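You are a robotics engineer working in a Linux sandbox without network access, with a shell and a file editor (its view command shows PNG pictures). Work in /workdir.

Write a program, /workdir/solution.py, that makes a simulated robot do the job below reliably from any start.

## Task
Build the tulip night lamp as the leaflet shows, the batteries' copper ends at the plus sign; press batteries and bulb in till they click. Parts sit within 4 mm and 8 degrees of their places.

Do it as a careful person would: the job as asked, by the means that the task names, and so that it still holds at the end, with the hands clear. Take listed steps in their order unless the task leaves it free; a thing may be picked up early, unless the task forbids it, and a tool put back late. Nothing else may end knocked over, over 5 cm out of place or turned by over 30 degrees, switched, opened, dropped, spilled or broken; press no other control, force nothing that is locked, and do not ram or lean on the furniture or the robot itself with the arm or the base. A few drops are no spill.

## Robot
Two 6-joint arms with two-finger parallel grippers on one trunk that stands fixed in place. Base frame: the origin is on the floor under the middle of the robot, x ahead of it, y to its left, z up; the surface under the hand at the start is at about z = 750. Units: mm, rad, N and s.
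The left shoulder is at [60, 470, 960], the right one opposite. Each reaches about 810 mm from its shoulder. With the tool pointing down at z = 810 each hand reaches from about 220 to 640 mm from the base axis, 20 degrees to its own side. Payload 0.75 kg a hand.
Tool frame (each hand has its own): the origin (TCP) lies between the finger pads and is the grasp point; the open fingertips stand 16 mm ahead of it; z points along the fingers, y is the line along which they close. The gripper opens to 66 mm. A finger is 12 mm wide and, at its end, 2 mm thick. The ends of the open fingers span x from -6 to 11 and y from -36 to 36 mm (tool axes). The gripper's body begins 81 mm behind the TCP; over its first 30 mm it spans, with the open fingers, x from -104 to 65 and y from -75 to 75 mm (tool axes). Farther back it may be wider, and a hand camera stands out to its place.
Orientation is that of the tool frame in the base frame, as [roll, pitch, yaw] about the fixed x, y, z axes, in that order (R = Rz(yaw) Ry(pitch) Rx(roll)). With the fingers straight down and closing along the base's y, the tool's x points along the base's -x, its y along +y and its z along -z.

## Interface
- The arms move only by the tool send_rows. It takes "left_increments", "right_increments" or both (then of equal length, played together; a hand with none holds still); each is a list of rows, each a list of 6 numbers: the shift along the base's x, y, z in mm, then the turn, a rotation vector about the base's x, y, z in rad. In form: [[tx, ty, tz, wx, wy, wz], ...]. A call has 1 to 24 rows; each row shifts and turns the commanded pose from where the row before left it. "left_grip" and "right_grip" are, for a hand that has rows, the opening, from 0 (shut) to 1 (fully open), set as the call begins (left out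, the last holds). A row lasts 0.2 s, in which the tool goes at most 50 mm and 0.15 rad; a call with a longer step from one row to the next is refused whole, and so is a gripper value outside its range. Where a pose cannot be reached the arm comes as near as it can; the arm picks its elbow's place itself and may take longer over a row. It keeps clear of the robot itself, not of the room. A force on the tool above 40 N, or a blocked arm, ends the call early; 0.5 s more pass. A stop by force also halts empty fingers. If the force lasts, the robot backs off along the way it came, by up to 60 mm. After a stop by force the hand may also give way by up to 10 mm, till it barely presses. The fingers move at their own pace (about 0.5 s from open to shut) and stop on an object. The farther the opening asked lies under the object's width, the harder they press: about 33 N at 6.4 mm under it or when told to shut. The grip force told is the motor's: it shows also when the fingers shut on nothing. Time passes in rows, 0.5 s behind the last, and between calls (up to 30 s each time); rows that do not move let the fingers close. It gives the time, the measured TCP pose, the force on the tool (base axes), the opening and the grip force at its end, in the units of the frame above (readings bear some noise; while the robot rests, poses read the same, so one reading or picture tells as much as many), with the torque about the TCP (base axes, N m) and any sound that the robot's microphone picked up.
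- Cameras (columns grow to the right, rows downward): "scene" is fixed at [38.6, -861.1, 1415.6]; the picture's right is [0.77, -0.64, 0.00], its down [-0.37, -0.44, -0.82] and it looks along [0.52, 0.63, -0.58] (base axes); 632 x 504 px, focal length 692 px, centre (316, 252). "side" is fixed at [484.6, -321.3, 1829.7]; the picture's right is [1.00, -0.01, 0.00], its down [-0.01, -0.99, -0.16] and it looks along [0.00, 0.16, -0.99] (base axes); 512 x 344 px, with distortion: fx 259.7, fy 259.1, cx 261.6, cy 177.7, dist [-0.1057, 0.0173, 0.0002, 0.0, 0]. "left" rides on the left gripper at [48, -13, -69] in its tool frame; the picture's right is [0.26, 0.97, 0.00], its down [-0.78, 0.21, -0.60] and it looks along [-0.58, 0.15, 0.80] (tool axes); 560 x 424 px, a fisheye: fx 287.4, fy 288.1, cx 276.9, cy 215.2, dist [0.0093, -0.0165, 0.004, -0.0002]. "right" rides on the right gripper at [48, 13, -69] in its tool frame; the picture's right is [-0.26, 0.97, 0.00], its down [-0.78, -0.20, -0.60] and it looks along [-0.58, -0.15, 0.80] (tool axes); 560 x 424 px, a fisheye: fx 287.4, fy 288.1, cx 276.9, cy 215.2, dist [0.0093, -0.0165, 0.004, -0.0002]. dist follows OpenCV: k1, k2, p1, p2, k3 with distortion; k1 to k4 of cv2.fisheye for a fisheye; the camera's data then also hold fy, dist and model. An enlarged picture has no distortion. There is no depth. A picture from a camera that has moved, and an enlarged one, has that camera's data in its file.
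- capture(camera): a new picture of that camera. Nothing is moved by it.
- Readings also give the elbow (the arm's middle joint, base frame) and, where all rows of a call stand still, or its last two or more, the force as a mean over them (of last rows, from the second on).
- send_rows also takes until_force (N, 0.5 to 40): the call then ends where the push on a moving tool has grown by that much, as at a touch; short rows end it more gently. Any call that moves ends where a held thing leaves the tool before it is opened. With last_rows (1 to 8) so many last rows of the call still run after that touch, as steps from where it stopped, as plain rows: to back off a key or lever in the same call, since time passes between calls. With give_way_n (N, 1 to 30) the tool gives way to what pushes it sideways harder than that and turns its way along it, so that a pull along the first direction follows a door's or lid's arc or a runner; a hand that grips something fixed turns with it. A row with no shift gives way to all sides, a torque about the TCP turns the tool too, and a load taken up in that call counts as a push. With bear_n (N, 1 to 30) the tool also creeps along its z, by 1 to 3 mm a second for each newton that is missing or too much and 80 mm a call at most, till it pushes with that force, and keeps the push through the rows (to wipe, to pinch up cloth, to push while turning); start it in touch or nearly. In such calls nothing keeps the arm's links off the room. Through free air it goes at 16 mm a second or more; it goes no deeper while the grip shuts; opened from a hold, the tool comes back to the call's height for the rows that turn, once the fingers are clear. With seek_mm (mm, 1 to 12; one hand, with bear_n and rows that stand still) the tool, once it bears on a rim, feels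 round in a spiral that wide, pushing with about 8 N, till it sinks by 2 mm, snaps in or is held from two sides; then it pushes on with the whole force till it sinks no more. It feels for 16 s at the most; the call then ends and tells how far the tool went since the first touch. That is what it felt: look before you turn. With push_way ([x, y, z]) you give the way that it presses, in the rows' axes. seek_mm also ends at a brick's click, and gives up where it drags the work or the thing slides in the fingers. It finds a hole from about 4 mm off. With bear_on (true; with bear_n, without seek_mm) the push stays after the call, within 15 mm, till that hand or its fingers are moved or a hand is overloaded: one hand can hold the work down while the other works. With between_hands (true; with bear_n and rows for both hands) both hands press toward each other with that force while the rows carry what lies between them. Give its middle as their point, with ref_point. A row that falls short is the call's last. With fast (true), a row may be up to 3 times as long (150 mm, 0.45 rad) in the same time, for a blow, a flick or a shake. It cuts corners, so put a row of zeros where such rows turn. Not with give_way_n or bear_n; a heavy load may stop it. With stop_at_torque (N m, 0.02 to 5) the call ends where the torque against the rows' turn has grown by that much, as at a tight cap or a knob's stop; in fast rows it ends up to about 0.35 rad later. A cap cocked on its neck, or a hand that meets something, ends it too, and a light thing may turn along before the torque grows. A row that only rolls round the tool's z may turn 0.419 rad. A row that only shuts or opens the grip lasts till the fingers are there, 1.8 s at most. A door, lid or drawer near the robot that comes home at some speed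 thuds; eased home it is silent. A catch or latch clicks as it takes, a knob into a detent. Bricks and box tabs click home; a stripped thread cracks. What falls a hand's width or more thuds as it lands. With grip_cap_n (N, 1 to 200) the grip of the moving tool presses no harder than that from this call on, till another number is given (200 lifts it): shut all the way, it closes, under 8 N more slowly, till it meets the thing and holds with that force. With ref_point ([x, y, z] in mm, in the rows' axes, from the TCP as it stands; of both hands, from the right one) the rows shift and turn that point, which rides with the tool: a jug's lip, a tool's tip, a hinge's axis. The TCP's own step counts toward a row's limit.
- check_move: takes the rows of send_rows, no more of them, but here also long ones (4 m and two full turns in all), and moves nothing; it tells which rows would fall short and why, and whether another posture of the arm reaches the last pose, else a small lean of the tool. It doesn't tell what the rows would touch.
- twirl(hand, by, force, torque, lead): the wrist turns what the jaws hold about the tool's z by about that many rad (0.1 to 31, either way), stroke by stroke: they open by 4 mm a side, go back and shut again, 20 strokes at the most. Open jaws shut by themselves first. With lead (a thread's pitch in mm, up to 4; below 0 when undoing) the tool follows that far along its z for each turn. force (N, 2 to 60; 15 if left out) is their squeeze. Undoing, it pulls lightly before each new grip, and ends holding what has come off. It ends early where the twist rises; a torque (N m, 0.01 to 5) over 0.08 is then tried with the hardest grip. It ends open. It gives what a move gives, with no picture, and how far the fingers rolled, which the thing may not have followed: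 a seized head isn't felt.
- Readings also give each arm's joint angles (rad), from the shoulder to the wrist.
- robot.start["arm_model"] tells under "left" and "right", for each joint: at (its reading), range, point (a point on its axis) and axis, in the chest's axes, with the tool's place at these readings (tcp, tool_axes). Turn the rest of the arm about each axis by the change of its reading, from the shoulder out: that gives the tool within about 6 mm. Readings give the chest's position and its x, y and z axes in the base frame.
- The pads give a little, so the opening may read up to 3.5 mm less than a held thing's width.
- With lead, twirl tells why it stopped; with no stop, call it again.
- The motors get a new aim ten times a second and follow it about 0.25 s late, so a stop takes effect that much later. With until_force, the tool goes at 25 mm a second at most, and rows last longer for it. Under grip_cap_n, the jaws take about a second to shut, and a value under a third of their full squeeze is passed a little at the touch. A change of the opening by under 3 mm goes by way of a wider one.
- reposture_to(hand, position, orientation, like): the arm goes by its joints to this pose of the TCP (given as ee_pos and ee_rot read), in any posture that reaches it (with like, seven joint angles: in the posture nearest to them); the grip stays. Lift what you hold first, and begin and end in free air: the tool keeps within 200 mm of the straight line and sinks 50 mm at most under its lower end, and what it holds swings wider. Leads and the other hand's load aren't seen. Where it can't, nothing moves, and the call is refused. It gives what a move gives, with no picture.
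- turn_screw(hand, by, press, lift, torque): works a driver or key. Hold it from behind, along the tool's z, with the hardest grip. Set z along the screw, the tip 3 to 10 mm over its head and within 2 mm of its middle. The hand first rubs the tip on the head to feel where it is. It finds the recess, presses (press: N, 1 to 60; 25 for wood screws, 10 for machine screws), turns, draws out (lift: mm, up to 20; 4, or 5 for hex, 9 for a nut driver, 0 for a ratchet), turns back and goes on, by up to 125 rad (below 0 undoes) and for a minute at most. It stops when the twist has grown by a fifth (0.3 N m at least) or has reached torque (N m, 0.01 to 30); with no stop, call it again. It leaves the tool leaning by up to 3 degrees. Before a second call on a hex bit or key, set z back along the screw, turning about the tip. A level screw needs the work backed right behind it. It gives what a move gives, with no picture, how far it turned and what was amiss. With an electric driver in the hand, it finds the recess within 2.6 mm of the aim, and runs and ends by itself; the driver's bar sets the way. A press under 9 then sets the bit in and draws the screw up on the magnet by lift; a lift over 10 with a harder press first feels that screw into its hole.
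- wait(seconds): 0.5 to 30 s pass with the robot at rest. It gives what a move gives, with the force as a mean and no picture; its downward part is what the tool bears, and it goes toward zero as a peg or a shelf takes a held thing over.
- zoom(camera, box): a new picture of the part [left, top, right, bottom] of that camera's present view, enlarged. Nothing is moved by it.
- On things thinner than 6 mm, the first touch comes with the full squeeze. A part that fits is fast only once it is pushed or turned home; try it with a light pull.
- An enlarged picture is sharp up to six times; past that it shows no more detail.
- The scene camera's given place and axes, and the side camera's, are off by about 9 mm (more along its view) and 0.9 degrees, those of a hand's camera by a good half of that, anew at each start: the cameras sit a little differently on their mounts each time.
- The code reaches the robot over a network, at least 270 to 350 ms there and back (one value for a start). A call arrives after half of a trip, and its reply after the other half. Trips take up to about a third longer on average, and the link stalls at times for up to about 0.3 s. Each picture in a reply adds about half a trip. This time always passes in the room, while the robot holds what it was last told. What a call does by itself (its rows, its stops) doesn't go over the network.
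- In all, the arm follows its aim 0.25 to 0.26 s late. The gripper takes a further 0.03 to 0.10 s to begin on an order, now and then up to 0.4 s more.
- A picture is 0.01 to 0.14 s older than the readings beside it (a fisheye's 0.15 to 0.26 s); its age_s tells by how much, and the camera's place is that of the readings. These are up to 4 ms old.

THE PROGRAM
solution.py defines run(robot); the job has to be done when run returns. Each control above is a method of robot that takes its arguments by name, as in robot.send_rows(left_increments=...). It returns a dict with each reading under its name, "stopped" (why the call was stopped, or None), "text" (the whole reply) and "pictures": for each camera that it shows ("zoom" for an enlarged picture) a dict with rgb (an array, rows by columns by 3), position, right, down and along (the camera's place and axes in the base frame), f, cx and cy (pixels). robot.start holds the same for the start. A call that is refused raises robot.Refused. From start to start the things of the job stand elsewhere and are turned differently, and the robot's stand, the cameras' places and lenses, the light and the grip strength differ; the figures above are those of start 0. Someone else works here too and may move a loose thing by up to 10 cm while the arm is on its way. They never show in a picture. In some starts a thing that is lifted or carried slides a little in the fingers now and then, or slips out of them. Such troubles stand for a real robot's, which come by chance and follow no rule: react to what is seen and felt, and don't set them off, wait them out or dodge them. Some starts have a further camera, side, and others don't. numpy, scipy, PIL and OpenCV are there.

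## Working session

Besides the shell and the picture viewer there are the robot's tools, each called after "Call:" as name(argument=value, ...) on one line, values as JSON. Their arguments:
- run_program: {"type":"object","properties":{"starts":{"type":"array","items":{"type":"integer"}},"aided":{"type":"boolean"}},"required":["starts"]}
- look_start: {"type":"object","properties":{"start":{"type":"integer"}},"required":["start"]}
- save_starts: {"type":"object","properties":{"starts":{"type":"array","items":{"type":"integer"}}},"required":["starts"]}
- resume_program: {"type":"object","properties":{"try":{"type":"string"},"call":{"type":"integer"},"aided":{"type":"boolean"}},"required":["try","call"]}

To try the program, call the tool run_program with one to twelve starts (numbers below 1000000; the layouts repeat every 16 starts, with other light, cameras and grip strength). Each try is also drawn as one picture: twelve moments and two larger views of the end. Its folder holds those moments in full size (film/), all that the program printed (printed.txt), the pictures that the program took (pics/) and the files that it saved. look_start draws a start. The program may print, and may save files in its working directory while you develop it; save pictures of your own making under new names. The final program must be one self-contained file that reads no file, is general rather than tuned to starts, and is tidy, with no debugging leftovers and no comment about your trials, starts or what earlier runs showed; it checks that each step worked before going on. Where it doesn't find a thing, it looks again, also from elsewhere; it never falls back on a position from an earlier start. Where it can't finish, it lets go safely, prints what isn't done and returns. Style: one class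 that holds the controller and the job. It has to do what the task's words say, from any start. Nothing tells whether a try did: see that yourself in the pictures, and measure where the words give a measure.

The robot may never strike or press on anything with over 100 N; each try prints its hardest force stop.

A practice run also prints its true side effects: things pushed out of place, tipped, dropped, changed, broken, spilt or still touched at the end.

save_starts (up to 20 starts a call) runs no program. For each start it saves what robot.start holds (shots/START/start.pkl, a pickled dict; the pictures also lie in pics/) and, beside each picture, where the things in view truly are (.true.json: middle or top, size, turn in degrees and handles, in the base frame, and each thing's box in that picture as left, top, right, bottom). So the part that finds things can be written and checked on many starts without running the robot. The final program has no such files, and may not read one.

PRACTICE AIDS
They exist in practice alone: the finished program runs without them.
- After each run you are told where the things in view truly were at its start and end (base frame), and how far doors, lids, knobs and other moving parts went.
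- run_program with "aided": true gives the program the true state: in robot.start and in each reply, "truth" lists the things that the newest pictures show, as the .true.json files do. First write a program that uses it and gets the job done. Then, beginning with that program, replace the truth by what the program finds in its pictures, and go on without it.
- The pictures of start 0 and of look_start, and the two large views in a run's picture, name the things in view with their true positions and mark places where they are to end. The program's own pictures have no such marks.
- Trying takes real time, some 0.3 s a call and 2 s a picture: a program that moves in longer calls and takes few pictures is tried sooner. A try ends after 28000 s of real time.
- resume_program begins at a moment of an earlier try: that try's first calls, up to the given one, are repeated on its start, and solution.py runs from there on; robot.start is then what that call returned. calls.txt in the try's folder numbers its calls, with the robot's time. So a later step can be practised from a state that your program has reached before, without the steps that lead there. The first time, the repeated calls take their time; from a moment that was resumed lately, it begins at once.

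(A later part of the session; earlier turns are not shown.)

Call:
run_program(starts=[155,156,157,158,159,160,161,162,168,170,163,164], aided=true)

```text
start 155: the program ran to its end; ended at 756 s after 424 calls; force stops 0; side effects: none; picture: runs/034_start155/film.png
truly, at the start (base frame, mm): wooden lamp foot middle [332.0, -251.0, 771.0], turned -3.0 degrees; green moss deck middle [321.0, -408.0, 770.0], turned 105.0 degrees; pink chenille tulip middle [377.0, 48.0, 810.0], turned -88.0 degrees; pink chenille tulip middle [379.0, -27.0, 810.0], turned -88.0 degrees; pink chenille tulip middle [382.0, -102.0, 810.0], turned -88.0 degrees; clear dome middle [426.0, -650.0, 842.0], turned -88.0 degrees; pink bow ring middle [452.0, -308.0, 757.0], turned -95.0 degrees; teal battery middle [513.0, -89.0, 757.0], turned 59.0 degrees; teal battery middle [464.0, -219.0, 757.0], turned -159.0 degrees; plug-in bulb middle [480.0, -156.0, 757.0], turned 36.0 degrees; tulip board middle [337.0, -28.0, 764.0], turned -88.0 degrees; dome board middle [375.0, -544.0, 754.0], turned -98.0 degrees; night lamp leaflet middle [686.0, -160.0, 926.0], turned -87.0 degrees; green floral tape roll middle [510.0, 245.0, 756.0], turned -90.0 degrees; tan rubber band middle [601.0, -651.0, 751.0]; white stamen bunch middle [649.0, -627.0, 757.0], turned -90.0 degrees
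truly, at the end (base frame, mm): wooden lamp foot middle [332.0, -250.0, 771.0], turned -3.0 degrees; green moss deck middle [333.0, -249.0, 792.0], turned 117.0 degrees; pink chenille tulip middle [335.0, -234.0, 839.0], turned -79.0 degrees; pink chenille tulip middle [346.0, -262.0, 839.0], turned -56.0 degrees; pink chenille tulip middle [317.0, -258.0, 839.0], turned -115.0 degrees; clear dome middle [332.0, -251.0, 869.0], turned -23.0 degrees; pink bow ring middle [332.0, -255.0, 935.0], turned -2.0 degrees; teal battery middle [331.0, -271.0, 769.0], turned -4.0 degrees; teal battery middle [334.0, -229.0, 769.0], turned -3.0 degrees; plug-in bulb middle [333.0, -249.0, 814.0], turned 27.0 degrees; dome board middle [375.0, -544.0, 754.0], turned -98.0 degrees; spare glue stick middle [475.0, 370.0, 753.0], turned -86.0 degrees; pliers middle [548.0, 348.0, 758.0], turned -80.0 degrees; green floral tape roll middle [510.0, 245.0, 756.0], turned -90.0 degrees
truly, parts that move: glue gun trigger turns from 0 (shut) to 22 (open) degrees: -0 at the start, -0 to -0 on the way, -0 at the end; glue gun switch turns from -12 (shut) to 12 (open) degrees: 12 at the start, 12 to 12 on the way, 12 at the end

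start 156: the program ran to its end; ended at 818 s after 432 calls; force stops 0; side effects: none; picture: runs/034_start156/film.png
truly, at the start (base frame, mm): wooden lamp foot middle [478.0, -242.0, 771.0], turned -43.0 degrees; green moss deck middle [439.0, -491.0, 770.0], turned -1.0 degrees; pink chenille tulip middle [347.0, 82.0, 810.0], turned -80.0 degrees; pink chenille tulip middle [361.0, 9.0, 810.0], turned -80.0 degrees; pink chenille tulip middle [374.0, -65.0, 810.0], turned -80.0 degrees; clear dome middle [286.0, -589.0, 842.0], turned 75.0 degrees; pink bow ring middle [335.0, -176.0, 757.0], turned 162.0 degrees; teal battery middle [307.0, -61.0, 765.0], turned -164.0 degrees; teal battery middle [290.0, -343.0, 757.0], turned -134.0 degrees; plug-in bulb middle [333.0, -243.0, 757.0], turned 68.0 degrees; tulip board middle [319.0, 1.0, 764.0], turned -80.0 degrees; green floral tape roll middle [510.0, 245.0, 756.0], turned -90.0 degrees; dome board middle [355.0, -546.0, 754.0], turned -94.0 degrees; night lamp leaflet middle [725.0, -144.0, 926.0], turned -88.0 degrees; spare glue stick middle [475.0, 370.0, 753.0], turned -86.0 degrees; pink pipe cleaner flower middle [608.0, 80.0, 769.0], turned -84.0 degrees
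truly, at the end (base frame, mm): wooden lamp foot middle [477.0, -242.0, 771.0], turned -43.0 degrees; green moss deck middle [479.0, -241.0, 792.0], turned 78.0 degrees; pink chenille tulip middle [491.0, -222.0, 839.0], turned -86.0 degrees; pink chenille tulip middle [483.0, -256.0, 839.0], turned -96.0 degrees; pink chenille tulip middle [455.0, -235.0, 839.0], turned -142.0 degrees; clear dome middle [478.0, -242.0, 869.0], turned 123.0 degrees; pink bow ring middle [475.0, -245.0, 935.0], turned -48.0 degrees; teal battery middle [463.0, -257.0, 769.0], turned -43.0 degrees; teal battery middle [492.0, -226.0, 769.0], turned -44.0 degrees; plug-in bulb middle [479.0, -241.0, 814.0], turned -165.0 degrees; dome board middle [355.0, -546.0, 754.0], turned -94.0 degrees; spare glue stick middle [475.0, 370.0, 753.0], turned -86.0 degrees; pliers middle [548.0, 348.0, 758.0], turned -80.0 degrees; green floral tape roll middle [510.0, 245.0, 756.0], turned -90.0 degrees

start 157: the program ran to its end; ended at 1111 s after 571 calls; force stops 0; side effects: none; picture: runs/034_start157/film.png
truly, at the start (base frame, mm): wooden lamp foot middle [438.0, -123.0, 771.0], turned -96.0 degrees; green moss deck middle [330.0, -308.0, 770.0], turned 140.0 degrees; pink chenille tulip middle [342.0, 237.0, 810.0], turned -87.0 degrees; pink chenille tulip middle [346.0, 162.0, 810.0], turned -87.0 degrees; pink chenille tulip middle [350.0, 87.0, 810.0], turned -87.0 degrees; clear dome middle [514.0, -315.0, 839.0], turned 177.0 degrees; pink bow ring middle [254.0, -22.0, 757.0], turned 13.0 degrees; teal battery middle [356.0, -15.0, 757.0], turned -37.0 degrees; teal battery middle [286.0, 211.0, 765.0], turned -163.0 degrees; plug-in bulb middle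 [397.0, 122.0, 761.0], turned -49.0 degrees; tulip board middle [303.0, 160.0, 764.0], turned -87.0 degrees; dome board middle [386.0, -399.0, 754.0], turned -93.0 degrees; night lamp leaflet middle [732.0, 8.0, 926.0], turned -87.0 degrees; green floral tape roll middle [510.0, 395.0, 756.0], turned -90.0 degrees
truly, at the end (base frame, mm): wooden lamp foot middle [518.0, -68.0, 771.0], turned -96.0 degrees; green moss deck middle [518.0, -67.0, 792.0], turned -97.0 degrees; pink chenille tulip middle [534.0, -69.0, 839.0], turned -6.0 degrees; pink chenille tulip middle [513.0, -48.0, 839.0], turned -169.0 degrees; pink chenille tulip middle [502.0, -83.0, 839.0], turned -102.0 degrees; clear dome middle [517.0, -68.0, 869.0], turned -153.0 degrees; pink bow ring middle [513.0, -67.0, 935.0], turned -96.0 degrees; teal battery middle [539.0, -70.0, 770.0], turned -97.0 degrees; teal battery middle [497.0, -66.0, 769.0], turned -95.0 degrees; plug-in bulb middle [518.0, -67.0, 814.0], turned 73.0 degrees; dome board middle [386.0, -399.0, 754.0], turned -93.0 degrees; spare glue stick middle [475.0, 520.0, 753.0], turned -86.0 degrees; green floral tape roll middle [510.0, 395.0, 756.0], turned -90.0 degrees; pliers middle [548.0, 498.0, 758.0], turned -80.0 degrees; tulip board middle [302.0, 160.0, 764.0], turned -87.0 degrees

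start 158: the program ran to its end; ended at 904 s after 477 calls; force stops 0; side effects: none; picture: runs/034_start158/film.png
truly, at the start (base frame, mm): wooden lamp foot middle [484.0, -58.0, 771.0], turned -87.0 degrees; green moss deck middle [416.0, -295.0, 770.0], turned 176.0 degrees; pink chenille tulip middle [415.0, 262.0, 810.0], turned -98.0 degrees; pink chenille tulip middle [404.0, 188.0, 810.0], turned -98.0 degrees; pink chenille tulip middle [393.0, 114.0, 810.0], turned -98.0 degrees; clear dome middle [391.0, -428.0, 842.0], turned 88.0 degrees; pink bow ring middle [554.0, 61.0, 757.0], turned -84.0 degrees; teal battery middle [393.0, 323.0, 762.0], turned 56.0 degrees; teal battery middle [323.0, -123.0, 757.0], turned -134.0 degrees; plug-in bulb middle [373.0, -193.0, 765.0], turned 55.0 degrees; tulip board middle [362.0, 194.0, 764.0], turned -98.0 degrees; dome board middle [436.0, -328.0, 754.0], turned -99.0 degrees; green floral tape roll middle [560.0, 445.0, 756.0], turned -90.0 degrees; night lamp leaflet middle [748.0, 60.0, 926.0], turned -91.0 degrees
truly, at the end (base frame, mm): wooden lamp foot middle [483.0, -59.0, 771.0], turned -87.0 degrees; green moss deck middle [482.0, -58.0, 792.0], turned 153.0 degrees; pink chenille tulip middle [499.0, -53.0, 839.0], turned -155.0 degrees; pink chenille tulip middle [467.0, -39.0, 839.0], turned -148.0 degrees; pink chenille tulip middle [476.0, -73.0, 839.0], turned -92.0 degrees; clear dome middle [482.0, -58.0, 869.0], turned 101.0 degrees; pink bow ring middle [477.0, -58.0, 935.0], turned -90.0 degrees; teal battery middle [462.0, -60.0, 769.0], turned -88.0 degrees; teal battery middle [504.0, -58.0, 769.0], turned -87.0 degrees; plug-in bulb middle [482.0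, -58.0, 814.0], turned -180.0 degrees; dome board middle [436.0, -328.0, 754.0], turned -99.0 degrees; tulip board middle [362.0, 194.0, 764.0], turned -98.0 degrees; green floral tape roll middle [560.0, 445.0, 756.0], turned -90.0 degrees; spare glue stick middle [525.0, 570.0, 753.0], turned -86.0 degrees
truly, parts that move: glue gun trigger turns from 0 (shut) to 22 (open) degrees: -0 at the start, -0 to -0 on the way, -0 at the end; glue gun switch turns from -12 (shut) to 12 (open) degrees: 12 at the start, 12 to 12 on the way, 12 at the end

start 159: the program ran to its end; ended at 1208 s after 586 calls; force stops 0; side effects: none; picture: runs/034_start159/film.png
truly, at the start (base frame, mm): wooden lamp foot middle [344.0, -154.0, 771.0], turned 89.0 degrees; green moss deck middle [404.0, -367.0, 770.0], turned -83.0 degrees; pink chenille tulip middle [428.0, 165.0, 810.0], turned -90.0 degrees; pink chenille tulip middle [428.0, 90.0, 810.0], turned -90.0 degrees; pink chenille tulip middle [428.0, 15.0, 810.0], turned -90.0 degrees; clear dome middle [373.0, -506.0, 842.0], turned 87.0 degrees; pink bow ring middle [519.0, -101.0, 757.0], turned -39.0 degrees; teal battery middle [522.0, 60.0, 757.0], turned 67.0 degrees; teal battery middle [445.0, 246.0, 757.0], turned -138.0 degrees; plug-in bulb middle [416.0, 251.0, 757.0], turned -67.0 degrees; tulip board middle [385.0, 90.0, 764.0], turned -90.0 degrees; green floral tape roll middle [560.0, 345.0, 756.0], turned -90.0 degrees
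truly, at the end (base frame, mm): wooden lamp foot middle [343.0, -155.0, 771.0], turned 90.0 degrees; green moss deck middle [344.0, -154.0, 792.0], turned -29.0 degrees; pink chenille tulip middle [350.0, -133.0, 839.0], turned -150.0 degrees; pink chenille tulip middle [357.0, -168.0, 839.0], turned -59.0 degrees; pink chenille tulip middle [326.0, -151.0, 839.0], turned -123.0 degrees; clear dome middle [343.0, -154.0, 869.0], turned 140.0 degrees; pink bow ring middle [348.0, -154.0, 935.0], turned 90.0 degrees; teal battery middle [364.0, -155.0, 769.0], turned 90.0 degrees; plug-in bulb middle [344.0, -154.0, 814.0], turned 10.0 degrees; dome board middle [413.0, -445.0, 754.0], turned -83.0 degrees; spare glue stick middle [525.0, 470.0, 753.0], turned -86.0 degrees; green floral tape roll middle [560.0, 345.0, 756.0], turned -90.0 degrees; pliers middle [598.0, 448.0, 758.0], turned -80.0 degrees

start 160: the program ran to its end; ended at 945 s after 501 calls; force stops 0; side effects: none; picture: runs/034_start160/film.png
truly, at the start (base frame, mm): wooden lamp foot middle [574.0, -199.0, 771.0], turned -176.0 degrees; green moss deck middle [432.0, -387.0, 770.0], turned -43.0 degrees; pink chenille tulip middle [469.0, 109.0, 810.0], turned -85.0 degrees; pink chenille tulip middle [476.0, 35.0, 810.0], turned -85.0 degrees; pink chenille tulip middle [483.0, -40.0, 810.0], turned -85.0 degrees; clear dome middle [485.0, -574.0, 842.0], turned -80.0 degrees; pink bow ring middle [578.0, -63.0, 757.0], turned 49.0 degrees; teal battery middle [376.0, 168.0, 757.0], turned 165.0 degrees; teal battery middle [416.0, -210.0, 757.0], turned 27.0 degrees; plug-in bulb middle [341.0, -239.0, 757.0], turned 136.0 degrees; tulip board middle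 [434.0, 30.0, 764.0], turned -85.0 degrees; dome board middle [476.0, -487.0, 754.0], turned -91.0 degrees; green floral tape roll middle [610.0, 295.0, 756.0], turned -90.0 degrees
truly, at the end (base frame, mm): wooden lamp foot middle [573.0, -199.0, 771.0], turned -176.0 degrees; green moss deck middle [573.0, -199.0, 792.0], turned -56.0 degrees; pink chenille tulip middle [594.0, -187.0, 839.0], turned -85.0 degrees; pink chenille tulip middle [578.0, -217.0, 839.0], turned -122.0 degrees; pink chenille tulip middle [555.0, -185.0, 839.0], turned -135.0 degrees; clear dome middle [572.0, -199.0, 869.0], turned -57.0 degrees; pink bow ring middle [571.0, -195.0, 935.0], turned -175.0 degrees; teal battery middle [572.0, -178.0, 769.0], turned -177.0 degrees; teal battery middle [575.0, -220.0, 770.0], turned -177.0 degrees; plug-in bulb middle [573.0, -199.0, 814.0], turned 68.0 degrees; dome board middle [476.0, -487.0, 754.0], turned -91.0 degrees; spare glue stick middle [575.0, 420.0, 753.0], turned -86.0 degrees
truly, parts that move: glue gun trigger turns from 0 (shut) to 22 (open) degrees: -0 at the start, -0 to -0 on the way, -0 at the end; glue gun switch turns from -12 (shut) to 12 (open) degrees: 12 at the start, 12 to 12 on the way, 12 at the end

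start 161: the program ran to its end; ended at 1074 s after 569 calls; force stops 0; side effects: none; picture: runs/034_start161/film.png
truly, at the start (base frame, mm): wooden lamp foot middle [492.0, -62.0, 771.0], turned 180.0 degrees; green moss deck middle [331.0, -147.0, 770.0], turned -23.0 degrees; pink chenille tulip middle [378.0, 215.0, 810.0], turned -90.0 degrees; pink chenille tulip middle [378.0, 140.0, 810.0], turned -90.0 degrees; pink chenille tulip middle [378.0, 65.0, 810.0], turned -90.0 degrees; clear dome middle [395.0, -330.0, 842.0], turned 0.0 degrees; pink bow ring middle [330.0, -39.0, 757.0], turned -3.0 degrees; teal battery middle [255.0, 229.0, 765.0], turned -150.0 degrees; teal battery middle [228.0, 53.0, 757.0], turned 73.0 degrees; plug-in bulb middle [392.0, 315.0, 757.0], turned -56.0 degrees; tulip board middle [335.0, 140.0, 764.0], turned -90.0 degrees; dome board middle [314.0, -268.0, 754.0], turned -89.0 degrees; green floral tape roll middle [510.0, 395.0, 756.0], turned -90.0 degrees; night lamp leaflet middle [710.0, 15.0, 926.0], turned -90.0 degrees
truly, at the end (base frame, mm): wooden lamp foot middle [492.0, -62.0, 771.0], turned -180.0 degrees; green moss deck middle [491.0, -61.0, 792.0], turned -62.0 degrees; pink chenille tulip middle [509.0, -56.0, 839.0], turned -140.0 degrees; pink chenille tulip middle [473.0, -47.0, 839.0], turned -137.0 degrees; pink chenille tulip middle [489.0, -77.0, 839.0], turned -64.0 degrees; clear dome middle [493.0, -61.0, 869.0], turned 41.0 degrees; pink bow ring middle [493.0, -57.0, 935.0], turned 179.0 degrees; teal battery middle [492.0, -41.0, 769.0], turned 180.0 degrees; teal battery middle [492.0, -83.0, 769.0], turned 180.0 degrees; plug-in bulb middle [491.0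, -61.0, 814.0], turned 3.0 degrees; dome board middle [312.0, -260.0, 754.0], turned -89.0 degrees; spare glue stick middle [475.0, 520.0, 753.0], turned -86.0 degrees; green floral tape roll middle [510.0, 395.0, 756.0], turned -90.0 degrees; pliers middle [548.0, 498.0, 758.0], turned -80.0 degrees; tulip board middle [335.0, 140.0, 764.0], turned -90.0 degrees

start 162: the program ran to its end; ended at 1144 s after 577 calls; force stops 0; side effects: none; picture: runs/034_start162/film.png
truly, at the start (base frame, mm): wooden lamp foot middle [489.0, -175.0, 771.0], turned -88.0 degrees; green moss deck middle [461.0, -371.0, 770.0], turned -113.0 degrees; pink chenille tulip middle [462.0, 117.0, 810.0], turned -87.0 degrees; pink chenille tulip middle [466.0, 42.0, 810.0], turned -87.0 degrees; pink chenille tulip middle [469.0, -33.0, 810.0], turned -87.0 degrees; clear dome middle [451.0, -523.0, 842.0], turned 63.0 degrees; pink bow ring middle [356.0, -162.0, 757.0], turned 1.0 degrees; teal battery middle [411.0, 173.0, 762.0], turned -102.0 degrees; teal battery middle [412.0, 242.0, 757.0], turned -13.0 degrees; plug-in bulb middle [589.0, -319.0, 757.0], turned 134.0 degrees; dome board middle [451.0, -432.0, 754.0], turned -97.0 degrees; tulip board middle [423.0, 40.0, 764.0], turned -87.0 degrees; night lamp leaflet middle [727.0, -106.0, 926.0], turned -97.0 degrees; green floral tape roll middle [610.0, 295.0, 756.0], turned -90.0 degrees
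truly, at the end (base frame, mm): wooden lamp foot middle [489.0, -173.0, 771.0], turned -88.0 degrees; green moss deck middle [489.0, -172.0, 792.0], turned -88.0 degrees; pink chenille tulip middle [511.0, -176.0, 839.0], turned -143.0 degrees; pink chenille tulip middle [476.0, -159.0, 839.0], turned -132.0 degrees; pink chenille tulip middle [477.0, -194.0, 839.0], turned -67.0 degrees; clear dome middle [489.0, -173.0, 869.0], turned 78.0 degrees; pink bow ring middle [485.0, -173.0, 935.0], turned -88.0 degrees; teal battery middle [510.0, -173.0, 769.0], turned -89.0 degrees; teal battery middle [468.0, -174.0, 769.0], turned -88.0 degrees; plug-in bulb middle [489.0, -172.0, 814.0], turned 96.0 degrees; dome board middle [451.0, -432.0, 754.0], turned -97.0 degrees
truly, parts that move: glue gun switch turns from -12 (shut) to 12 (open) degrees: 12 at the start, 12 to 12 on the way, 12 at the end; glue gun trigger turns from 0 (shut) to 22 (open) degrees: -0 at the start, -0 to -0 on the way, -0 at the end

start 168: the program ran to its end; ended at 947 s after 499 calls; force stops 1, the hardest at 40 N; side effects: none; picture: runs/034_start168/film.png
truly, at the start (base frame, mm): wooden lamp foot middle [512.0, -204.0, 771.0], turned 125.0 degrees; green moss deck middle [416.0, -406.0, 770.0], turned 44.0 degrees; pink chenille tulip middle [478.0, 115.0, 810.0], turned -90.0 degrees; pink chenille tulip middle [478.0, 40.0, 810.0], turned -90.0 degrees; pink chenille tulip middle [478.0, -35.0, 810.0], turned -90.0 degrees; clear dome middle [528.0, -593.0, 842.0], turned -162.0 degrees; pink bow ring middle [357.0, 113.0, 765.0], turned 124.0 degrees; teal battery middle [455.0, 173.0, 757.0], turned 180.0 degrees; teal battery middle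 [372.0, -189.0, 757.0], turned 108.0 degrees; plug-in bulb middle [543.0, -28.0, 757.0], turned 106.0 degrees; tulip board middle [435.0, 40.0, 764.0], turned -90.0 degrees; dome board middle [448.0, -488.0, 754.0], turned -92.0 degrees; green floral tape roll middle [610.0, 295.0, 756.0], turned -90.0 degrees
truly, at the end (base frame, mm): wooden lamp foot middle [512.0, -203.0, 771.0], turned 126.0 degrees; green moss deck middle [512.0, -202.0, 792.0], turned 126.0 degrees; pink chenille tulip middle [527.0, -213.0, 839.0], turned -94.0 degrees; pink chenille tulip middle [512.0, -179.0, 839.0], turned -174.0 degrees; pink chenille tulip middle [495.0, -217.0, 839.0], turned -109.0 degrees; clear dome middle [514.0, -203.0, 869.0], turned -119.0 degrees; pink bow ring middle [518.0, -200.0, 935.0], turned 129.0 degrees; teal battery middle [529.0, -191.0, 769.0], turned 125.0 degrees; teal battery middle [495.0, -215.0, 769.0], turned 125.0 degrees; plug-in bulb middle [512.0, -202.0, 814.0], turned -179.0 degrees; dome board middle [448.0, -488.0, 754.0], turned -92.0 degrees; spare glue stick middle [575.0, 420.0, 753.0], turned -86.0 degrees
truly, parts that move: glue gun trigger turns from 0 (shut) to 22 (open) degrees: -0 at the start, -0 to -0 on the way, -0 at the end; glue gun switch turns from -12 (shut) to 12 (open) degrees: 12 at the start, 12 to 12 on the way, 12 at the end

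start 170: the program ran to its end; ended at 1224 s after 618 calls; force stops 0; side effects: none; picture: runs/034_start170/film.png
truly, at the start (base frame, mm): wooden lamp foot middle [585.0, -230.0, 771.0], turned -99.0 degrees; green moss deck middle [411.0, -416.0, 770.0], turned 80.0 degrees; pink chenille tulip middle [478.0, 65.0, 810.0], turned -90.0 degrees; pink chenille tulip middle [478.0, -10.0, 810.0], turned -90.0 degrees; pink chenille tulip middle [478.0, -85.0, 810.0], turned -90.0 degrees; clear dome middle [582.0, -571.0, 840.0], turned 101.0 degrees; pink bow ring middle [374.0, 137.0, 757.0], turned 67.0 degrees; teal battery middle [557.0, 22.0, 757.0], turned -94.0 degrees; teal battery middle [389.0, -199.0, 757.0], turned 72.0 degrees; plug-in bulb middle [433.0, -252.0, 757.0], turned 0.0 degrees; tulip board middle [435.0, -10.0, 764.0], turned -90.0 degrees
truly, at the end (base frame, mm): wooden lamp foot middle [585.0, -230.0, 771.0], turned -99.0 degrees; green moss deck middle [586.0, -229.0, 792.0], turned 143.0 degrees; pink chenille tulip middle [601.0, -231.0, 839.0], turned -117.0 degrees; pink chenille tulip middle [578.0, -206.0, 839.0], turned -152.0 degrees; pink chenille tulip middle [570.0, -244.0, 839.0], turned -114.0 degrees; clear dome middle [583.0, -230.0, 869.0], turned 130.0 degrees; pink bow ring middle [579.0, -229.0, 935.0], turned -96.0 degrees; teal battery middle [564.0, -226.0, 770.0], turned -100.0 degrees; teal battery middle [606.0, -233.0, 770.0], turned -99.0 degrees; plug-in bulb middle [586.0, -229.0, 814.0], turned -173.0 degrees; dome board middle [472.0, -499.0, 754.0], turned -87.0 degrees

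start 163: the program ran to its end; ended at 875 s after 465 calls; force stops 0; side effects: none; picture: runs/034_start163/film.png
truly, at the start (base frame, mm): wooden lamp foot middle [314.0, -198.0, 771.0], turned 130.0 degrees; green moss deck middle [379.0, -483.0, 770.0], turned -87.0 degrees; pink chenille tulip middle [365.0, 118.0, 810.0], turned -94.0 degrees; pink chenille tulip middle [360.0, 43.0, 810.0], turned -94.0 degrees; pink chenille tulip middle [355.0, -32.0, 810.0], turned -94.0 degrees; clear dome middle [539.0, -327.0, 834.0], turned -15.0 degrees; pink bow ring middle [504.0, -23.0, 757.0], turned 175.0 degrees; teal battery middle [444.0, -209.0, 757.0], turned 63.0 degrees; teal battery middle [390.0, 197.0, 757.0], turned 118.0 degrees; plug-in bulb middle [297.0, 10.0, 765.0], turned -7.0 degrees; tulip board middle [317.0, 46.0, 764.0], turned -94.0 degrees; green floral tape roll middle [510.0, 295.0, 756.0], turned -90.0 degrees; night lamp leaflet middle [710.0, -85.0, 926.0], turned -90.0 degrees; spare glue stick middle [475.0, 420.0, 753.0], turned -86.0 degrees
truly, at the end (base frame, mm): wooden lamp foot middle [314.0, -197.0, 771.0], turned 130.0 degrees; green moss deck middle [314.0, -196.0, 792.0], turned 11.0 degrees; pink chenille tulip middle [311.0, -172.0, 839.0], turned -55.0 degrees; pink chenille tulip middle [331.0, -199.0, 839.0], turned -68.0 degrees; pink chenille tulip middle [301.0, -206.0, 839.0], turned -117.0 degrees; clear dome middle [315.0, -197.0, 869.0], turned 16.0 degrees; pink bow ring middle [319.0, -194.0, 935.0], turned 130.0 degrees; teal battery middle [298.0, -211.0, 770.0], turned 130.0 degrees; teal battery middle [330.0, -184.0, 769.0], turned 130.0 degrees; plug-in bulb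 middle [314.0, -196.0, 814.0], turned -151.0 degrees; dome board middle [374.0, -490.0, 754.0], turned -99.0 degrees; spare glue stick middle [475.0, 420.0, 753.0], turned -86.0 degrees; pliers middle [548.0, 398.0, 758.0], turned -80.0 degrees; green floral tape roll middle [510.0, 295.0, 756.0], turned -90.0 degrees

start 164: the program ran to its end; ended at 1053 s after 515 calls; force stops 0; side effects: none; picture: runs/034_start164/film.png
truly, at the start (base frame, mm): wooden lamp foot middle [292.0, -141.0, 771.0], turned -162.0 degrees; green moss deck middle [282.0, -330.0, 770.0], turned 128.0 degrees; pink chenille tulip middle [356.0, 172.0, 810.0], turned -87.0 degrees; pink chenille tulip middle [360.0, 97.0, 810.0], turned -87.0 degrees; pink chenille tulip middle [364.0, 22.0, 810.0], turned -87.0 degrees; clear dome middle [300.0, -516.0, 842.0], turned -6.0 degrees; pink bow ring middle [480.0, -158.0, 757.0], turned -94.0 degrees; teal battery middle [271.0, 212.0, 765.0], turned 58.0 degrees; teal battery middle [418.0, 81.0, 762.0], turned -11.0 degrees; plug-in bulb middle [286.0, 154.0, 765.0], turned 4.0 degrees; tulip board middle [318.0, 95.0, 764.0], turned -87.0 degrees; dome board middle [317.0, -404.0, 754.0], turned -92.0 degrees; green floral tape roll middle [510.0, 345.0, 756.0], turned -90.0 degrees; night lamp leaflet middle [741.0, -47.0, 926.0], turned -89.0 degrees; pink pipe cleaner flower middle [608.0, 180.0, 769.0], turned -84.0 degrees
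truly, at the end (base frame, mm): wooden lamp foot middle [292.0, -140.0, 771.0], turned -162.0 degrees; green moss deck middle [292.0, -140.0, 792.0], turned -161.0 degrees; pink chenille tulip middle [309.0, -127.0, 839.0], turned -131.0 degrees; pink chenille tulip middle [271.0, -134.0, 839.0], turned -127.0 degrees; pink chenille tulip middle [297.0, -154.0, 839.0], turned -50.0 degrees; clear dome middle [291.0, -140.0, 869.0], turned 57.0 degrees; pink bow ring middle [290.0, -137.0, 935.0], turned -161.0 degrees; teal battery middle [285.0, -120.0, 769.0], turned -163.0 degrees; teal battery middle [298.0, -160.0, 770.0], turned -163.0 degrees; plug-in bulb middle [292.0, -140.0, 814.0], turned 9.0 degrees; dome board middle [317.0, -404.0, 754.0], turned -92.0 degrees; spare glue stick middle [475.0, 470.0, 753.0], turned -86.0 degrees; green floral tape roll middle [510.0, 345.0, 756.0], turned -90.0 degrees; pliers middle [548.0, 448.0, 758.0], turned -80.0 degrees
```

```bash
cd /workdir; cat r2.py; python3 r2.py 034; cp -r src src_034
```

```text
import glob,re,sys
for f in sorted(glob.glob('runs/%s*/log.txt'%sys.argv[1])):
    o=[]; last=None
    for l in open(f).read().split('\n'):
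        if '=== install' in l: o.append('\n   '+l.split()[-1][:4]+'@'+l[1:l.index(' ')]+':' if l.split()[-1]=='ring' and len(sys.argv)>2 else l.split()[-1][:4].upper()+'@'+l[1:l.index(' ')])
        elif '#### ' in l: o.append('#'+l.split('#### ')[1].replace('variant ','')[:4])
        elif ' plan ' in l: o.append('|%s%s/%s%s'%(re.search(r'\] (right|left) cost',l)[1][0],re.search(r'lean (\S+)',l)[1],re.search(r'cost (\S+)',l)[1].split('.')[0],'' if 'final' in l else '*'))
        elif ' mv ' in l: last=l
        elif 'picked' in l: o.append('P-' if 'False' in l else 'P'+('(%s,%s)'%tuple(last.split()[-2:]) if len(sys.argv)>2 and 23<float(last.split()[-2])<35 else ''))
        elif 'seated' in l:
            a,b=map(float,l.split()[4:6])
            if a>3 or b>5: o.append('s%.0f/%.0f'%(a,b))
        elif 'placed False' in l: o.append('X')
        elif '] lost' in l: o.append('LOST')
        elif 'left the tool' in l: o.append('!')
        elif 'passed its limit' in l: o.append('F!')
        elif 'thud' in l: o.append('thud')
        elif 'square up' in l: o.append('SQ')
        elif '] pushed' in l: o.append('PUSH'+l.split()[-1])
        elif 'unfolded' in l: o.append('UNFOLD')
        elif 'blocked' in l: o.append('BLOCKED')
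        elif 'fit slid' in l: o.append('slid')
        elif '] checked' in l:
            w=l.split()
            if w[3]!='True' or float(w[4])>2.5 or float(w[5])>4: o.append('chk(%s %.0f %.0f)'%(w[3][0],float(w[4]),float(w[5])))
        elif l.startswith(('Exception','Runtime','Value','Index','Type')): o.append(l[:30])
    print(f.split('/')[1][9:],' '.join(o))
155 BATT@88 |r105/1 P BATT@120 |r-90/0 P DECK@150 |r-0/0 P slid BULB@178 |r65/1 P TULI@207 UNFOLD |r25/0 P TULI@256 |r15/0 P TULI@294 |r25/0 P s4/0 DOME@336 |r22/0 P ! LOST X |r22/0 P RING@387 |r-0/0 P
156 BATT@89 |r-90/1 P BATT@121 |r-90/0 P DECK@151 |r12/0 P BULB@183 |r65/1 P TULI@215 |r33/0 P chk(N 0 0) TULI@260 |r25/0 P chk(N 0 0) TULI@306 |r15/1 P chk(N 0 0) DOME@350 |r22/0 P RING@388 |r-0/1 P chk(T 1 4)
157 BATT@82 |l-90/4* P slid |r-90/0 P BATT@163 |r-75/1 P DECK@194 |r24/1 slid P BULB@226 |l65/2 P TULI@257 |l57/7 P chk(T 4 1) TULI@301 |l48/4 P TULI@346 |r33/0 P- |r25/0 P DOME@408 |r32/1 P RING@446 |r30/4 ! slid P X |r30/5 ! slid P
158 BATT@79 |l90/5* P |r-75/1 P BATT@143 |r-75/1 P DECK@175 |r12/0 P BULB@204 |r55/0 P TULI@233 |l40/3 P TULI@282 |l40/1 P TULI@319 |r40/0 P DOME@363 |r32/0 P RING@404 |l30/12* ! P slid |r30/2 ! slid P
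159 BATT@73 |l105/6* P- |l-75/4* P |r90/0 P BATT@143 |l-60/11* P ! LOST X |l120/9* P ! LOST X |l-45/10* P |r75/1 P DECK@253 |r12/0 P BULB@282 |l55/1 P TULI@317 |l40/2 P chk(T 3 3) TULI@363 |r40/0 P TULI@407 |r25/0 P chk(T 1 4) DOME@447 |r22/0 P RING@482 |r15/1 ! P chk(T 1 6) |r-0/0 SQ
160 BATT@80 |l-75/6* P- |l-75/6* P slid s5/0 |r-75/2 P BATT@157 |r75/1 P DECK@184 |r12/0 P BULB@216 |r55/0 P TULI@245 |r48/4 P TULI@289 |r33/0 P TULI@334 |r25/0 P ! ! P DOME@409 |r32/0 P RING@453 |r15/4 ! P slid !
161 BATT@77 |l90/5* P s3/0 |r-75/2 P BATT@144 |r90/6 P s5/0 DECK@182 |r12/0 P BULB@216 |l75/4 P TULI@245 |l48/4 P chk(N 0 0) TULI@294 |r40/1 P slid slid s22/10 s4/1 TULI@357 |r33/0 P DOME@404 |r32/0 P RING@445 |r-0/6* P |r30/3 P slid ! X |r30/5 P
162 UNFOLD BATT@110 |l75/5* P |r-75/1 P BATT@212 |l-75/6* slid P |r-75/2 P DECK@282 |r12/0 P BULB@309 |r90/3 P TULI@340 |r48/4 P TULI@388 |r33/0 P TULI@426 |r25/0 P DOME@464 |r22/0 LOST P- |r32/0 slid P ! LOST X |r32/0 P RING@532 |r-0/3 ! P slid
163 BATT@78 |l-75/7* P |r-75/3 P BATT@145 |r90/0 P DECK@174 |r-0/0 P BULB@203 |r-90/5* P |r55/0 P TULI@263 |r40/1 UNFOLD P TULI@308 |r25/0 P chk(T 3 3) TULI@349 |r25/0 P DOME@389 |r22/0 P RING@426 |r30/2 P
164 BATT@89 |l-90/7* P |r-75/3 P BATT@154 |l-90/7* P s3/1 |r-75/3 P DECK@219 |r-0/0 P BULB@247 |l75/9 P TULI@283 |l40/1 P TULI@323 |r40/0 P TULI@366 |r25/0 P s3/3 chk(T 1 4) DOME@406 |r22/0 P RING@442 |r-0/0 P- |r-15/0 ! P slid
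168 UNFOLD BATT@96 |l-60/11* F! P |r90/0 P BATT@159 |r90/0 P DECK@187 |r12/0 ! LOST P- |r12/0 P BULB@229 |r-102/21* P |r55/0 P TULI@294 |r48/6 P TULI@335 |r40/0 P TULI@378 |r25/0 P DOME@419 |r22/0 P RING@459 |r30/3 ! P
170 BATT@99 UNFOLD |l-135/22* P |r105/5* P |r90/1 P BATT@199 |r90/1 P DECK@230 |r12/0 P BULB@257 |r55/0 P TULI@287 |r33/0 P TULI@324 |r33/0 P chk(N 0 0) TULI@370 |r25/0 P DOME@410 |r32/0 P RING@454 |l15/6* ! P |r15/2 P slid slid slid X |r-15/4 P
```

View /workdir/runs/034_start156/film.png

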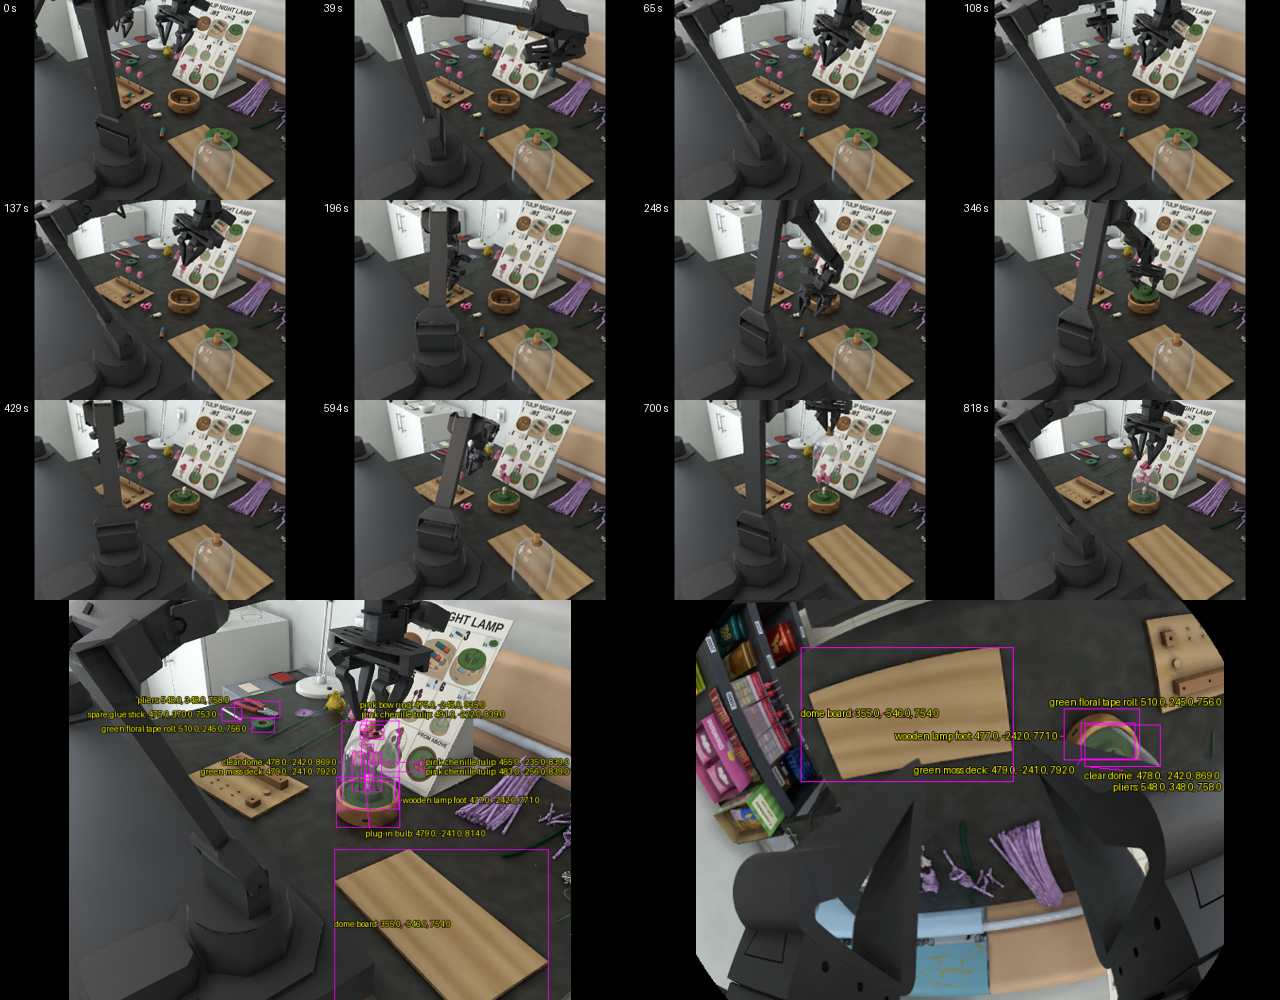

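```bash
cd /workdir; for s in 157 161 170; do echo "== $s"; awk '/=== install ring/{f=1} f' runs/034_start$s/log.txt | grep -E "plan|stage|sunk|seated|picked|placed|  !|fit (held|slid)|lost" | cut -c1-150 | head -60; done
```

```text
== 157
[451 879s] plan ring [254.1 -19.  752.2] right cost 4.5 final lean 30 gap 39
[457 891s]   ! right stopped in row 6 (right hand): the held thing left the tool; the commanded pose is now the None F [ 0.7  1.2 -0.5]
[460 895s] fit slid ring 0.72 moved [-0.2  2.6 -0.2  3.2  0.7  0.6] vs [ 2.  -0.9  1.6]
[460 895s] picked True
[463 905s] fit held ring 0.79 moved [ 0.1 -0.1 -0.4  0.3  0.6  0.3] vs [ 3.2 -4.   9. ]
[467 912s] fit held ring 0.75 moved [ 0.1 -0.  -0.   0.4 -0.3 -0.3] vs [ 3.2 -4.9  1.6]
[473 923s] fit held ring 0.78 moved [ 0.   0.   0.  -0.2 -0.2  0.1] vs [ 2.7 -4.6  0.5]
[480 931s] fit held ring 0.80 moved [ 0.8  0.4  0.5  1.8 -8.1 -2.4] vs [ 2.7 -5.1  1.4]
[480 931s] stage 21 [-0.7  0.7 21.1] [ 2.1 -8.3]
[485 940s] fit held ring 0.86 moved [-0.3 -0.   0.4 -0.8  0.1 -0.8] vs [ 1.9 -4.   3.2]
[488 946s] fit held ring 0.78 moved [ 0.1 -0.1  0.  -0.6  0.1 -0.4] vs [ 2.  -4.2  1.3]
[490 949s] fit held ring 0.80 moved [-0.  -0.1  0.  -0.3  0.2 -0.2] vs [ 1.8 -3.9  1.9]
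[492 952s] fit held ring 0.78 moved [ 0.1 -0.1 -0.1 -0.1 -0.  -0.1] vs [ 2.5 -4.2  1.4]
[494 954s] fit held ring 0.76 moved [ 1.4  0.2  0.2  1.7 -7.8 -2.7] vs [ 1.9 -4.5  1.5]
[494 954s] stage 21 [ 0.3  0.7 15.8] [ 1.7 -7.1]
[507 988s] fit held ring 0.88 moved [-0.7 -0.   0.9 -1.  -0.1 -1.1] vs [ 1.6 -3.7  2.3]
[510 994s] fit held ring 0.85 moved [-0.4  0.2  0.2  0.3 -1.5 -2.8] vs [ 1.  -3.8  2.5]
[526 1023s] placed False
[530 1032s] plan ring [306.6 -32.  751.7] right cost 5.5 final lean 30 gap 47
[538 1053s]   ! right stopped in row 4 (right hand): the held thing left the tool; the commanded pose is now the None F [0.9 0.2 0.2]
[541 1058s] fit slid ring 0.84 moved [-0.2 -0.2 -2.  -4.1  0.2  0.4] vs [-0.1 -1.3  0.8]
[541 1058s] picked True
[544 1066s] fit held ring 0.76 moved [ 0.5  0.3 -2.8  1.9 -2.2  0.4] vs [ 1.6 -2.3  2.2]
[548 1074s] fit held ring 0.77 moved [ 0.1  0.2 -0.2  0.3 -0.2 -0.1] vs [ 1.5 -2.7  2.6]
[555 1086s] fit held ring 0.77 moved [ 0.   0.3 -0.1  0.  -0.  -0. ] vs [ 0.9 -2.1  2.3]
[560 1092s] fit held ring 0.78 moved [-0.2 -0.1  0.3  0.5  1.   0.4] vs [ 0.8 -2.2  2.6]
[560 1092s] stage 21 [-0.7 -0.1 21.5] [0.6 0.6]
[563 1096s] fit held ring 0.76 moved [ 0.2  0.4  0.1  2.3 -1.  -0.6] vs [ 1.6 -2.2  2. ]
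[563 1096s] stage 17 [-1.3  0.4 16.8] [ 3.1 -0.1]
[566 1100s] sunk 1.28
[567 1100s] fit held ring 0.82 moved [-0.5 -0.8  1.1 -1.4  1.7 -0.1] vs [ 0.9 -3.2  2.6]
[567 1100s] seated True 2.04 2.17 False
[569 1105s] placed True
== 161
[449 837s] plan ring [331.6 -39.5 750.6] right cost 6.5 via [291.9 -36.5 750. ] lean -0 gap 39
[459 859s] fit held ring 0.86 moved [ 0.3  0.7 -1.6  1.1  0.1  1.6] vs [ 1.6 -4.8 -0.5]
[459 859s] picked True
[461 863s] fit held ring 0.88 moved [-0.3  0.2 -0.5 -0.5  0.8  0.1] vs [ 0.3 -4.2 -0.5]
[468 874s] sunk -0.38
[469 874s] fit held ring 0.77 moved [ 0.  -0.1  0.1 -0.3  0.3  0.2] vs [ 0.2 -3.8 -1.1]
[469 874s] seated True 1.56 1.14 False
[471 879s] placed True
[475 886s] plan ring [292.6 -38.  751. ] right cost 3.0 final lean 30 gap 39
[485 907s] fit held ring 0.84 moved [ 0.4 -0.3 -0.3 -0.6 -1.2  0.9] vs [ 1.3 -4.7  1. ]
[485 907s] picked True
[488 919s] fit slid ring 0.79 moved [ 0.9  4.4  2.7 35.9 -5.5  6.9] vs [ 0.5 -6.8  3. ]
[491 926s] fit held ring 0.81 moved [-0.4  0.5 -0.6  0.9  1.9  1. ] vs [ 1.1 -5.5  2.1]
[494 933s] fit held ring 0.82 moved [ 0.   0.1 -0.1  0.2  0.4  0.2] vs [ 0.6 -5.9  2.5]
[505 964s] fit held ring 0.89 moved [ 0.1 -0.   0.5  0.1 -0.3  0.3] vs [ 2.7 -3.5  3.3]
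[508 969s] fit held ring 0.84 moved [-0.  -0.   0.  -0.1  0.2  0.1] vs [ 0.3 -5.3  2.9]
[520 990s]   ! right stopped in row 2 (right hand): the held thing left the tool; the commanded pose is now the None F [-2.4 -1.2  4.3]
[525 998s] placed False
[529 1006s] plan ring [ 406.4 -286.7  757.3] right cost 5.5 final lean 30 gap 39
[539 1024s] fit held ring 0.84 moved [ 0.6  0.4  0.5  2.5 -1.5 -2.7] vs [-1.4 -5.5  2.8]
[539 1024s] picked True
[542 1032s] fit held ring 0.82 moved [-0.1  0.4 -0.2  0.4  0.  -0.6] vs [ 0.5 -6.3  2.6]
[545 1038s] fit held ring 0.77 moved [-0.1  0.5 -0.4  0.4  0.2 -0.1] vs [ 0.5 -5.9  2.6]
[549 1044s] fit held ring 0.78 moved [-0.1  0.5 -0.3  0.5  0.3  0.3] vs [ 0.3 -5.2  2. ]
[554 1050s] fit held ring 0.72 moved [ 0.1  0.3 -0.2  0.1  0.   0.1] vs [ 0.7 -5.3  1.9]
[554 1050s] stage 21 [ 0.4 -0.6 21.2] [-0.1  1.1]
[558 1054s] fit held ring 0.71 moved [ 0.1  0.2  0.   0.9 -0.6  0.1] vs [ 1.2 -5.4  1.4]
[558 1054s] stage 17 [ 0.  -0.6 17.6] [0.6 2.2]
[563 1062s] sunk -0.28
[565 1063s] fit held ring 0.71 moved [-0.1  0.3  0.4  0.4  0.7 -0.2] vs [ 0.4 -4.6  1.9]
[565 1063s] seated True 0.62 2.55 False
[567 1068s] placed True
== 170
[460 898s] plan ring [368.6 142.3 749.3] left cost 6.1 via [423.   -3.9 758. ] lean 15 gap 39
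[471 925s]   ! left stopped in row 6 (left hand): the held thing left the tool; the commanded pose is now the  None F [-1.   0.1  3.3]
[473 926s] fit held ring 0.86 moved [ 0.1  0.1  1.5  0.9  0.3 -1.2] vs [-0.9  2.4  3. ]
[473 926s] picked True
[475 932s] fit held ring 0.75 moved [ 0.1 -0.  -0.5 -0.1 -0.2 -1.2] vs [0.6 2.9 4.5]
[484 945s] sunk 1.69
[485 945s] fit held ring 0.79 moved [-0.2  0.5  0.7  1.   0.6 -0.1] vs [0.6 4.2 3.6]
[485 945s] seated True 2.86 1.76 False
[487 951s] placed True
[492 964s] plan ring [424.   -7.1 758.5] right cost 2.2 final lean 15 gap 39
[504 991s] fit held ring 0.77 moved [ 0.2 -0.9 -1.2 -0.3  1.2 -3.1] vs [-0.1  2.8 -0.8]
[504 991s] picked True
[507 1001s] fit slid ring 0.87 moved [-0.1 -0.1  0.2 -0.3 -0.3 -0.3] vs [-0.   3.9  3.8]
[511 1010s] fit held ring 0.79 moved [ 0.2 -0.2 -0.1 -0.  -0.1 -0.2] vs [0.3 3.3 1.4]
[513 1012s] fit slid ring 0.81 moved [-0.1  0.1  0.1  0.  -0.9  0.1] vs [0.4 3.8 1.5]
[521 1025s] fit held ring 0.81 moved [ 0.2  0.2  0.2  1.  -1.6 -0.6] vs [0.4 3.2 1.6]
[521 1025s] stage 21 [-0.5  0.8 21. ] [ 1.  -1.8]
[524 1029s] fit held ring 0.85 moved [ 0.5  0.   0.8 -0.3 -5.3 -1.9] vs [0.4 4.3 1.9]
[524 1029s] stage 17 [ 0.   0.9 17.9] [ 1.3 -7.1]
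[529 1038s] fit held ring 0.87 moved [-0.1 -0.1  0.3 -0.3 -0.  -0.6] vs [0.3 3.3 2.4]
[531 1040s] fit held ring 0.88 moved [-0.  -0.   0.  -0.5  0.  -0. ] vs [-0.   3.6  2.2]
[546 1070s] fit held ring 0.66 moved [ 1.4  0.1  1.7 -0.7 -5.7 -2.8] vs [1.6 3.  0.3]
[555 1099s] fit slid ring 0.78 moved [-1.7  0.1  2.5  0.4 -0.6 -4.6] vs [0.1 3.4 2.6]
[558 1105s] fit held ring 0.81 moved [-0.7 -0.   0.8 -0.1  0.9 -1.9] vs [-1.2  3.7  2.9]
[572 1132s] placed False
[576 1140s] plan ring [ 397.3 -230.2  750.4] right cost 4.3 final lean -15 gap 39
[588 1173s] fit held ring 0.94 moved [-0.3  0.1  0.5 -0.1 -1.  -0.1] vs [-0.1  2.5  1. ]
[588 1173s] picked True
[591 1180s] fit held ring 0.85 moved [ 0.3  0.1  0.5  0.2 -0.8  0. ] vs [-0.3  4.9  2.4]
[594 1186s] fit held ring 0.85 moved [-0.2 -0.1 -0.5 -0.5  0.5  0. ] vs [-1.   4.7  2.1]
[598 1192s] fit held ring 0.79 moved [ 0.1 -0.   0.1 -0.1 -0.3 -0. ] vs [-0.7  4.4  1.9]
[601 1195s] fit held ring 0.78 moved [ 0.   0.  -0.1 -0.  -0.3 -0.3] vs [-1.   4.8  1.3]
[601 1195s] stage 21 [ 0.2  0.1 21.1] [-0.2 -0.9]
[605 1200s] fit held ring 0.88 moved [ 0.   0.   0.1 -0.  -0.   0.1] vs [-0.8  5.   2.5]
[605 1200s] stage 17 [ 0.3  0.2 17. ] [-0.  -1.2]
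[611 1209s] sunk 0.56
[613 1210s] fit held ring 0.83 moved [ 0.1 -0.   1.3  0.1  0.9  0.2] vs [0.1 4.3 1.6]
[613 1210s] seated True 0.82 0.79 False
[615 1216s] placed True
```

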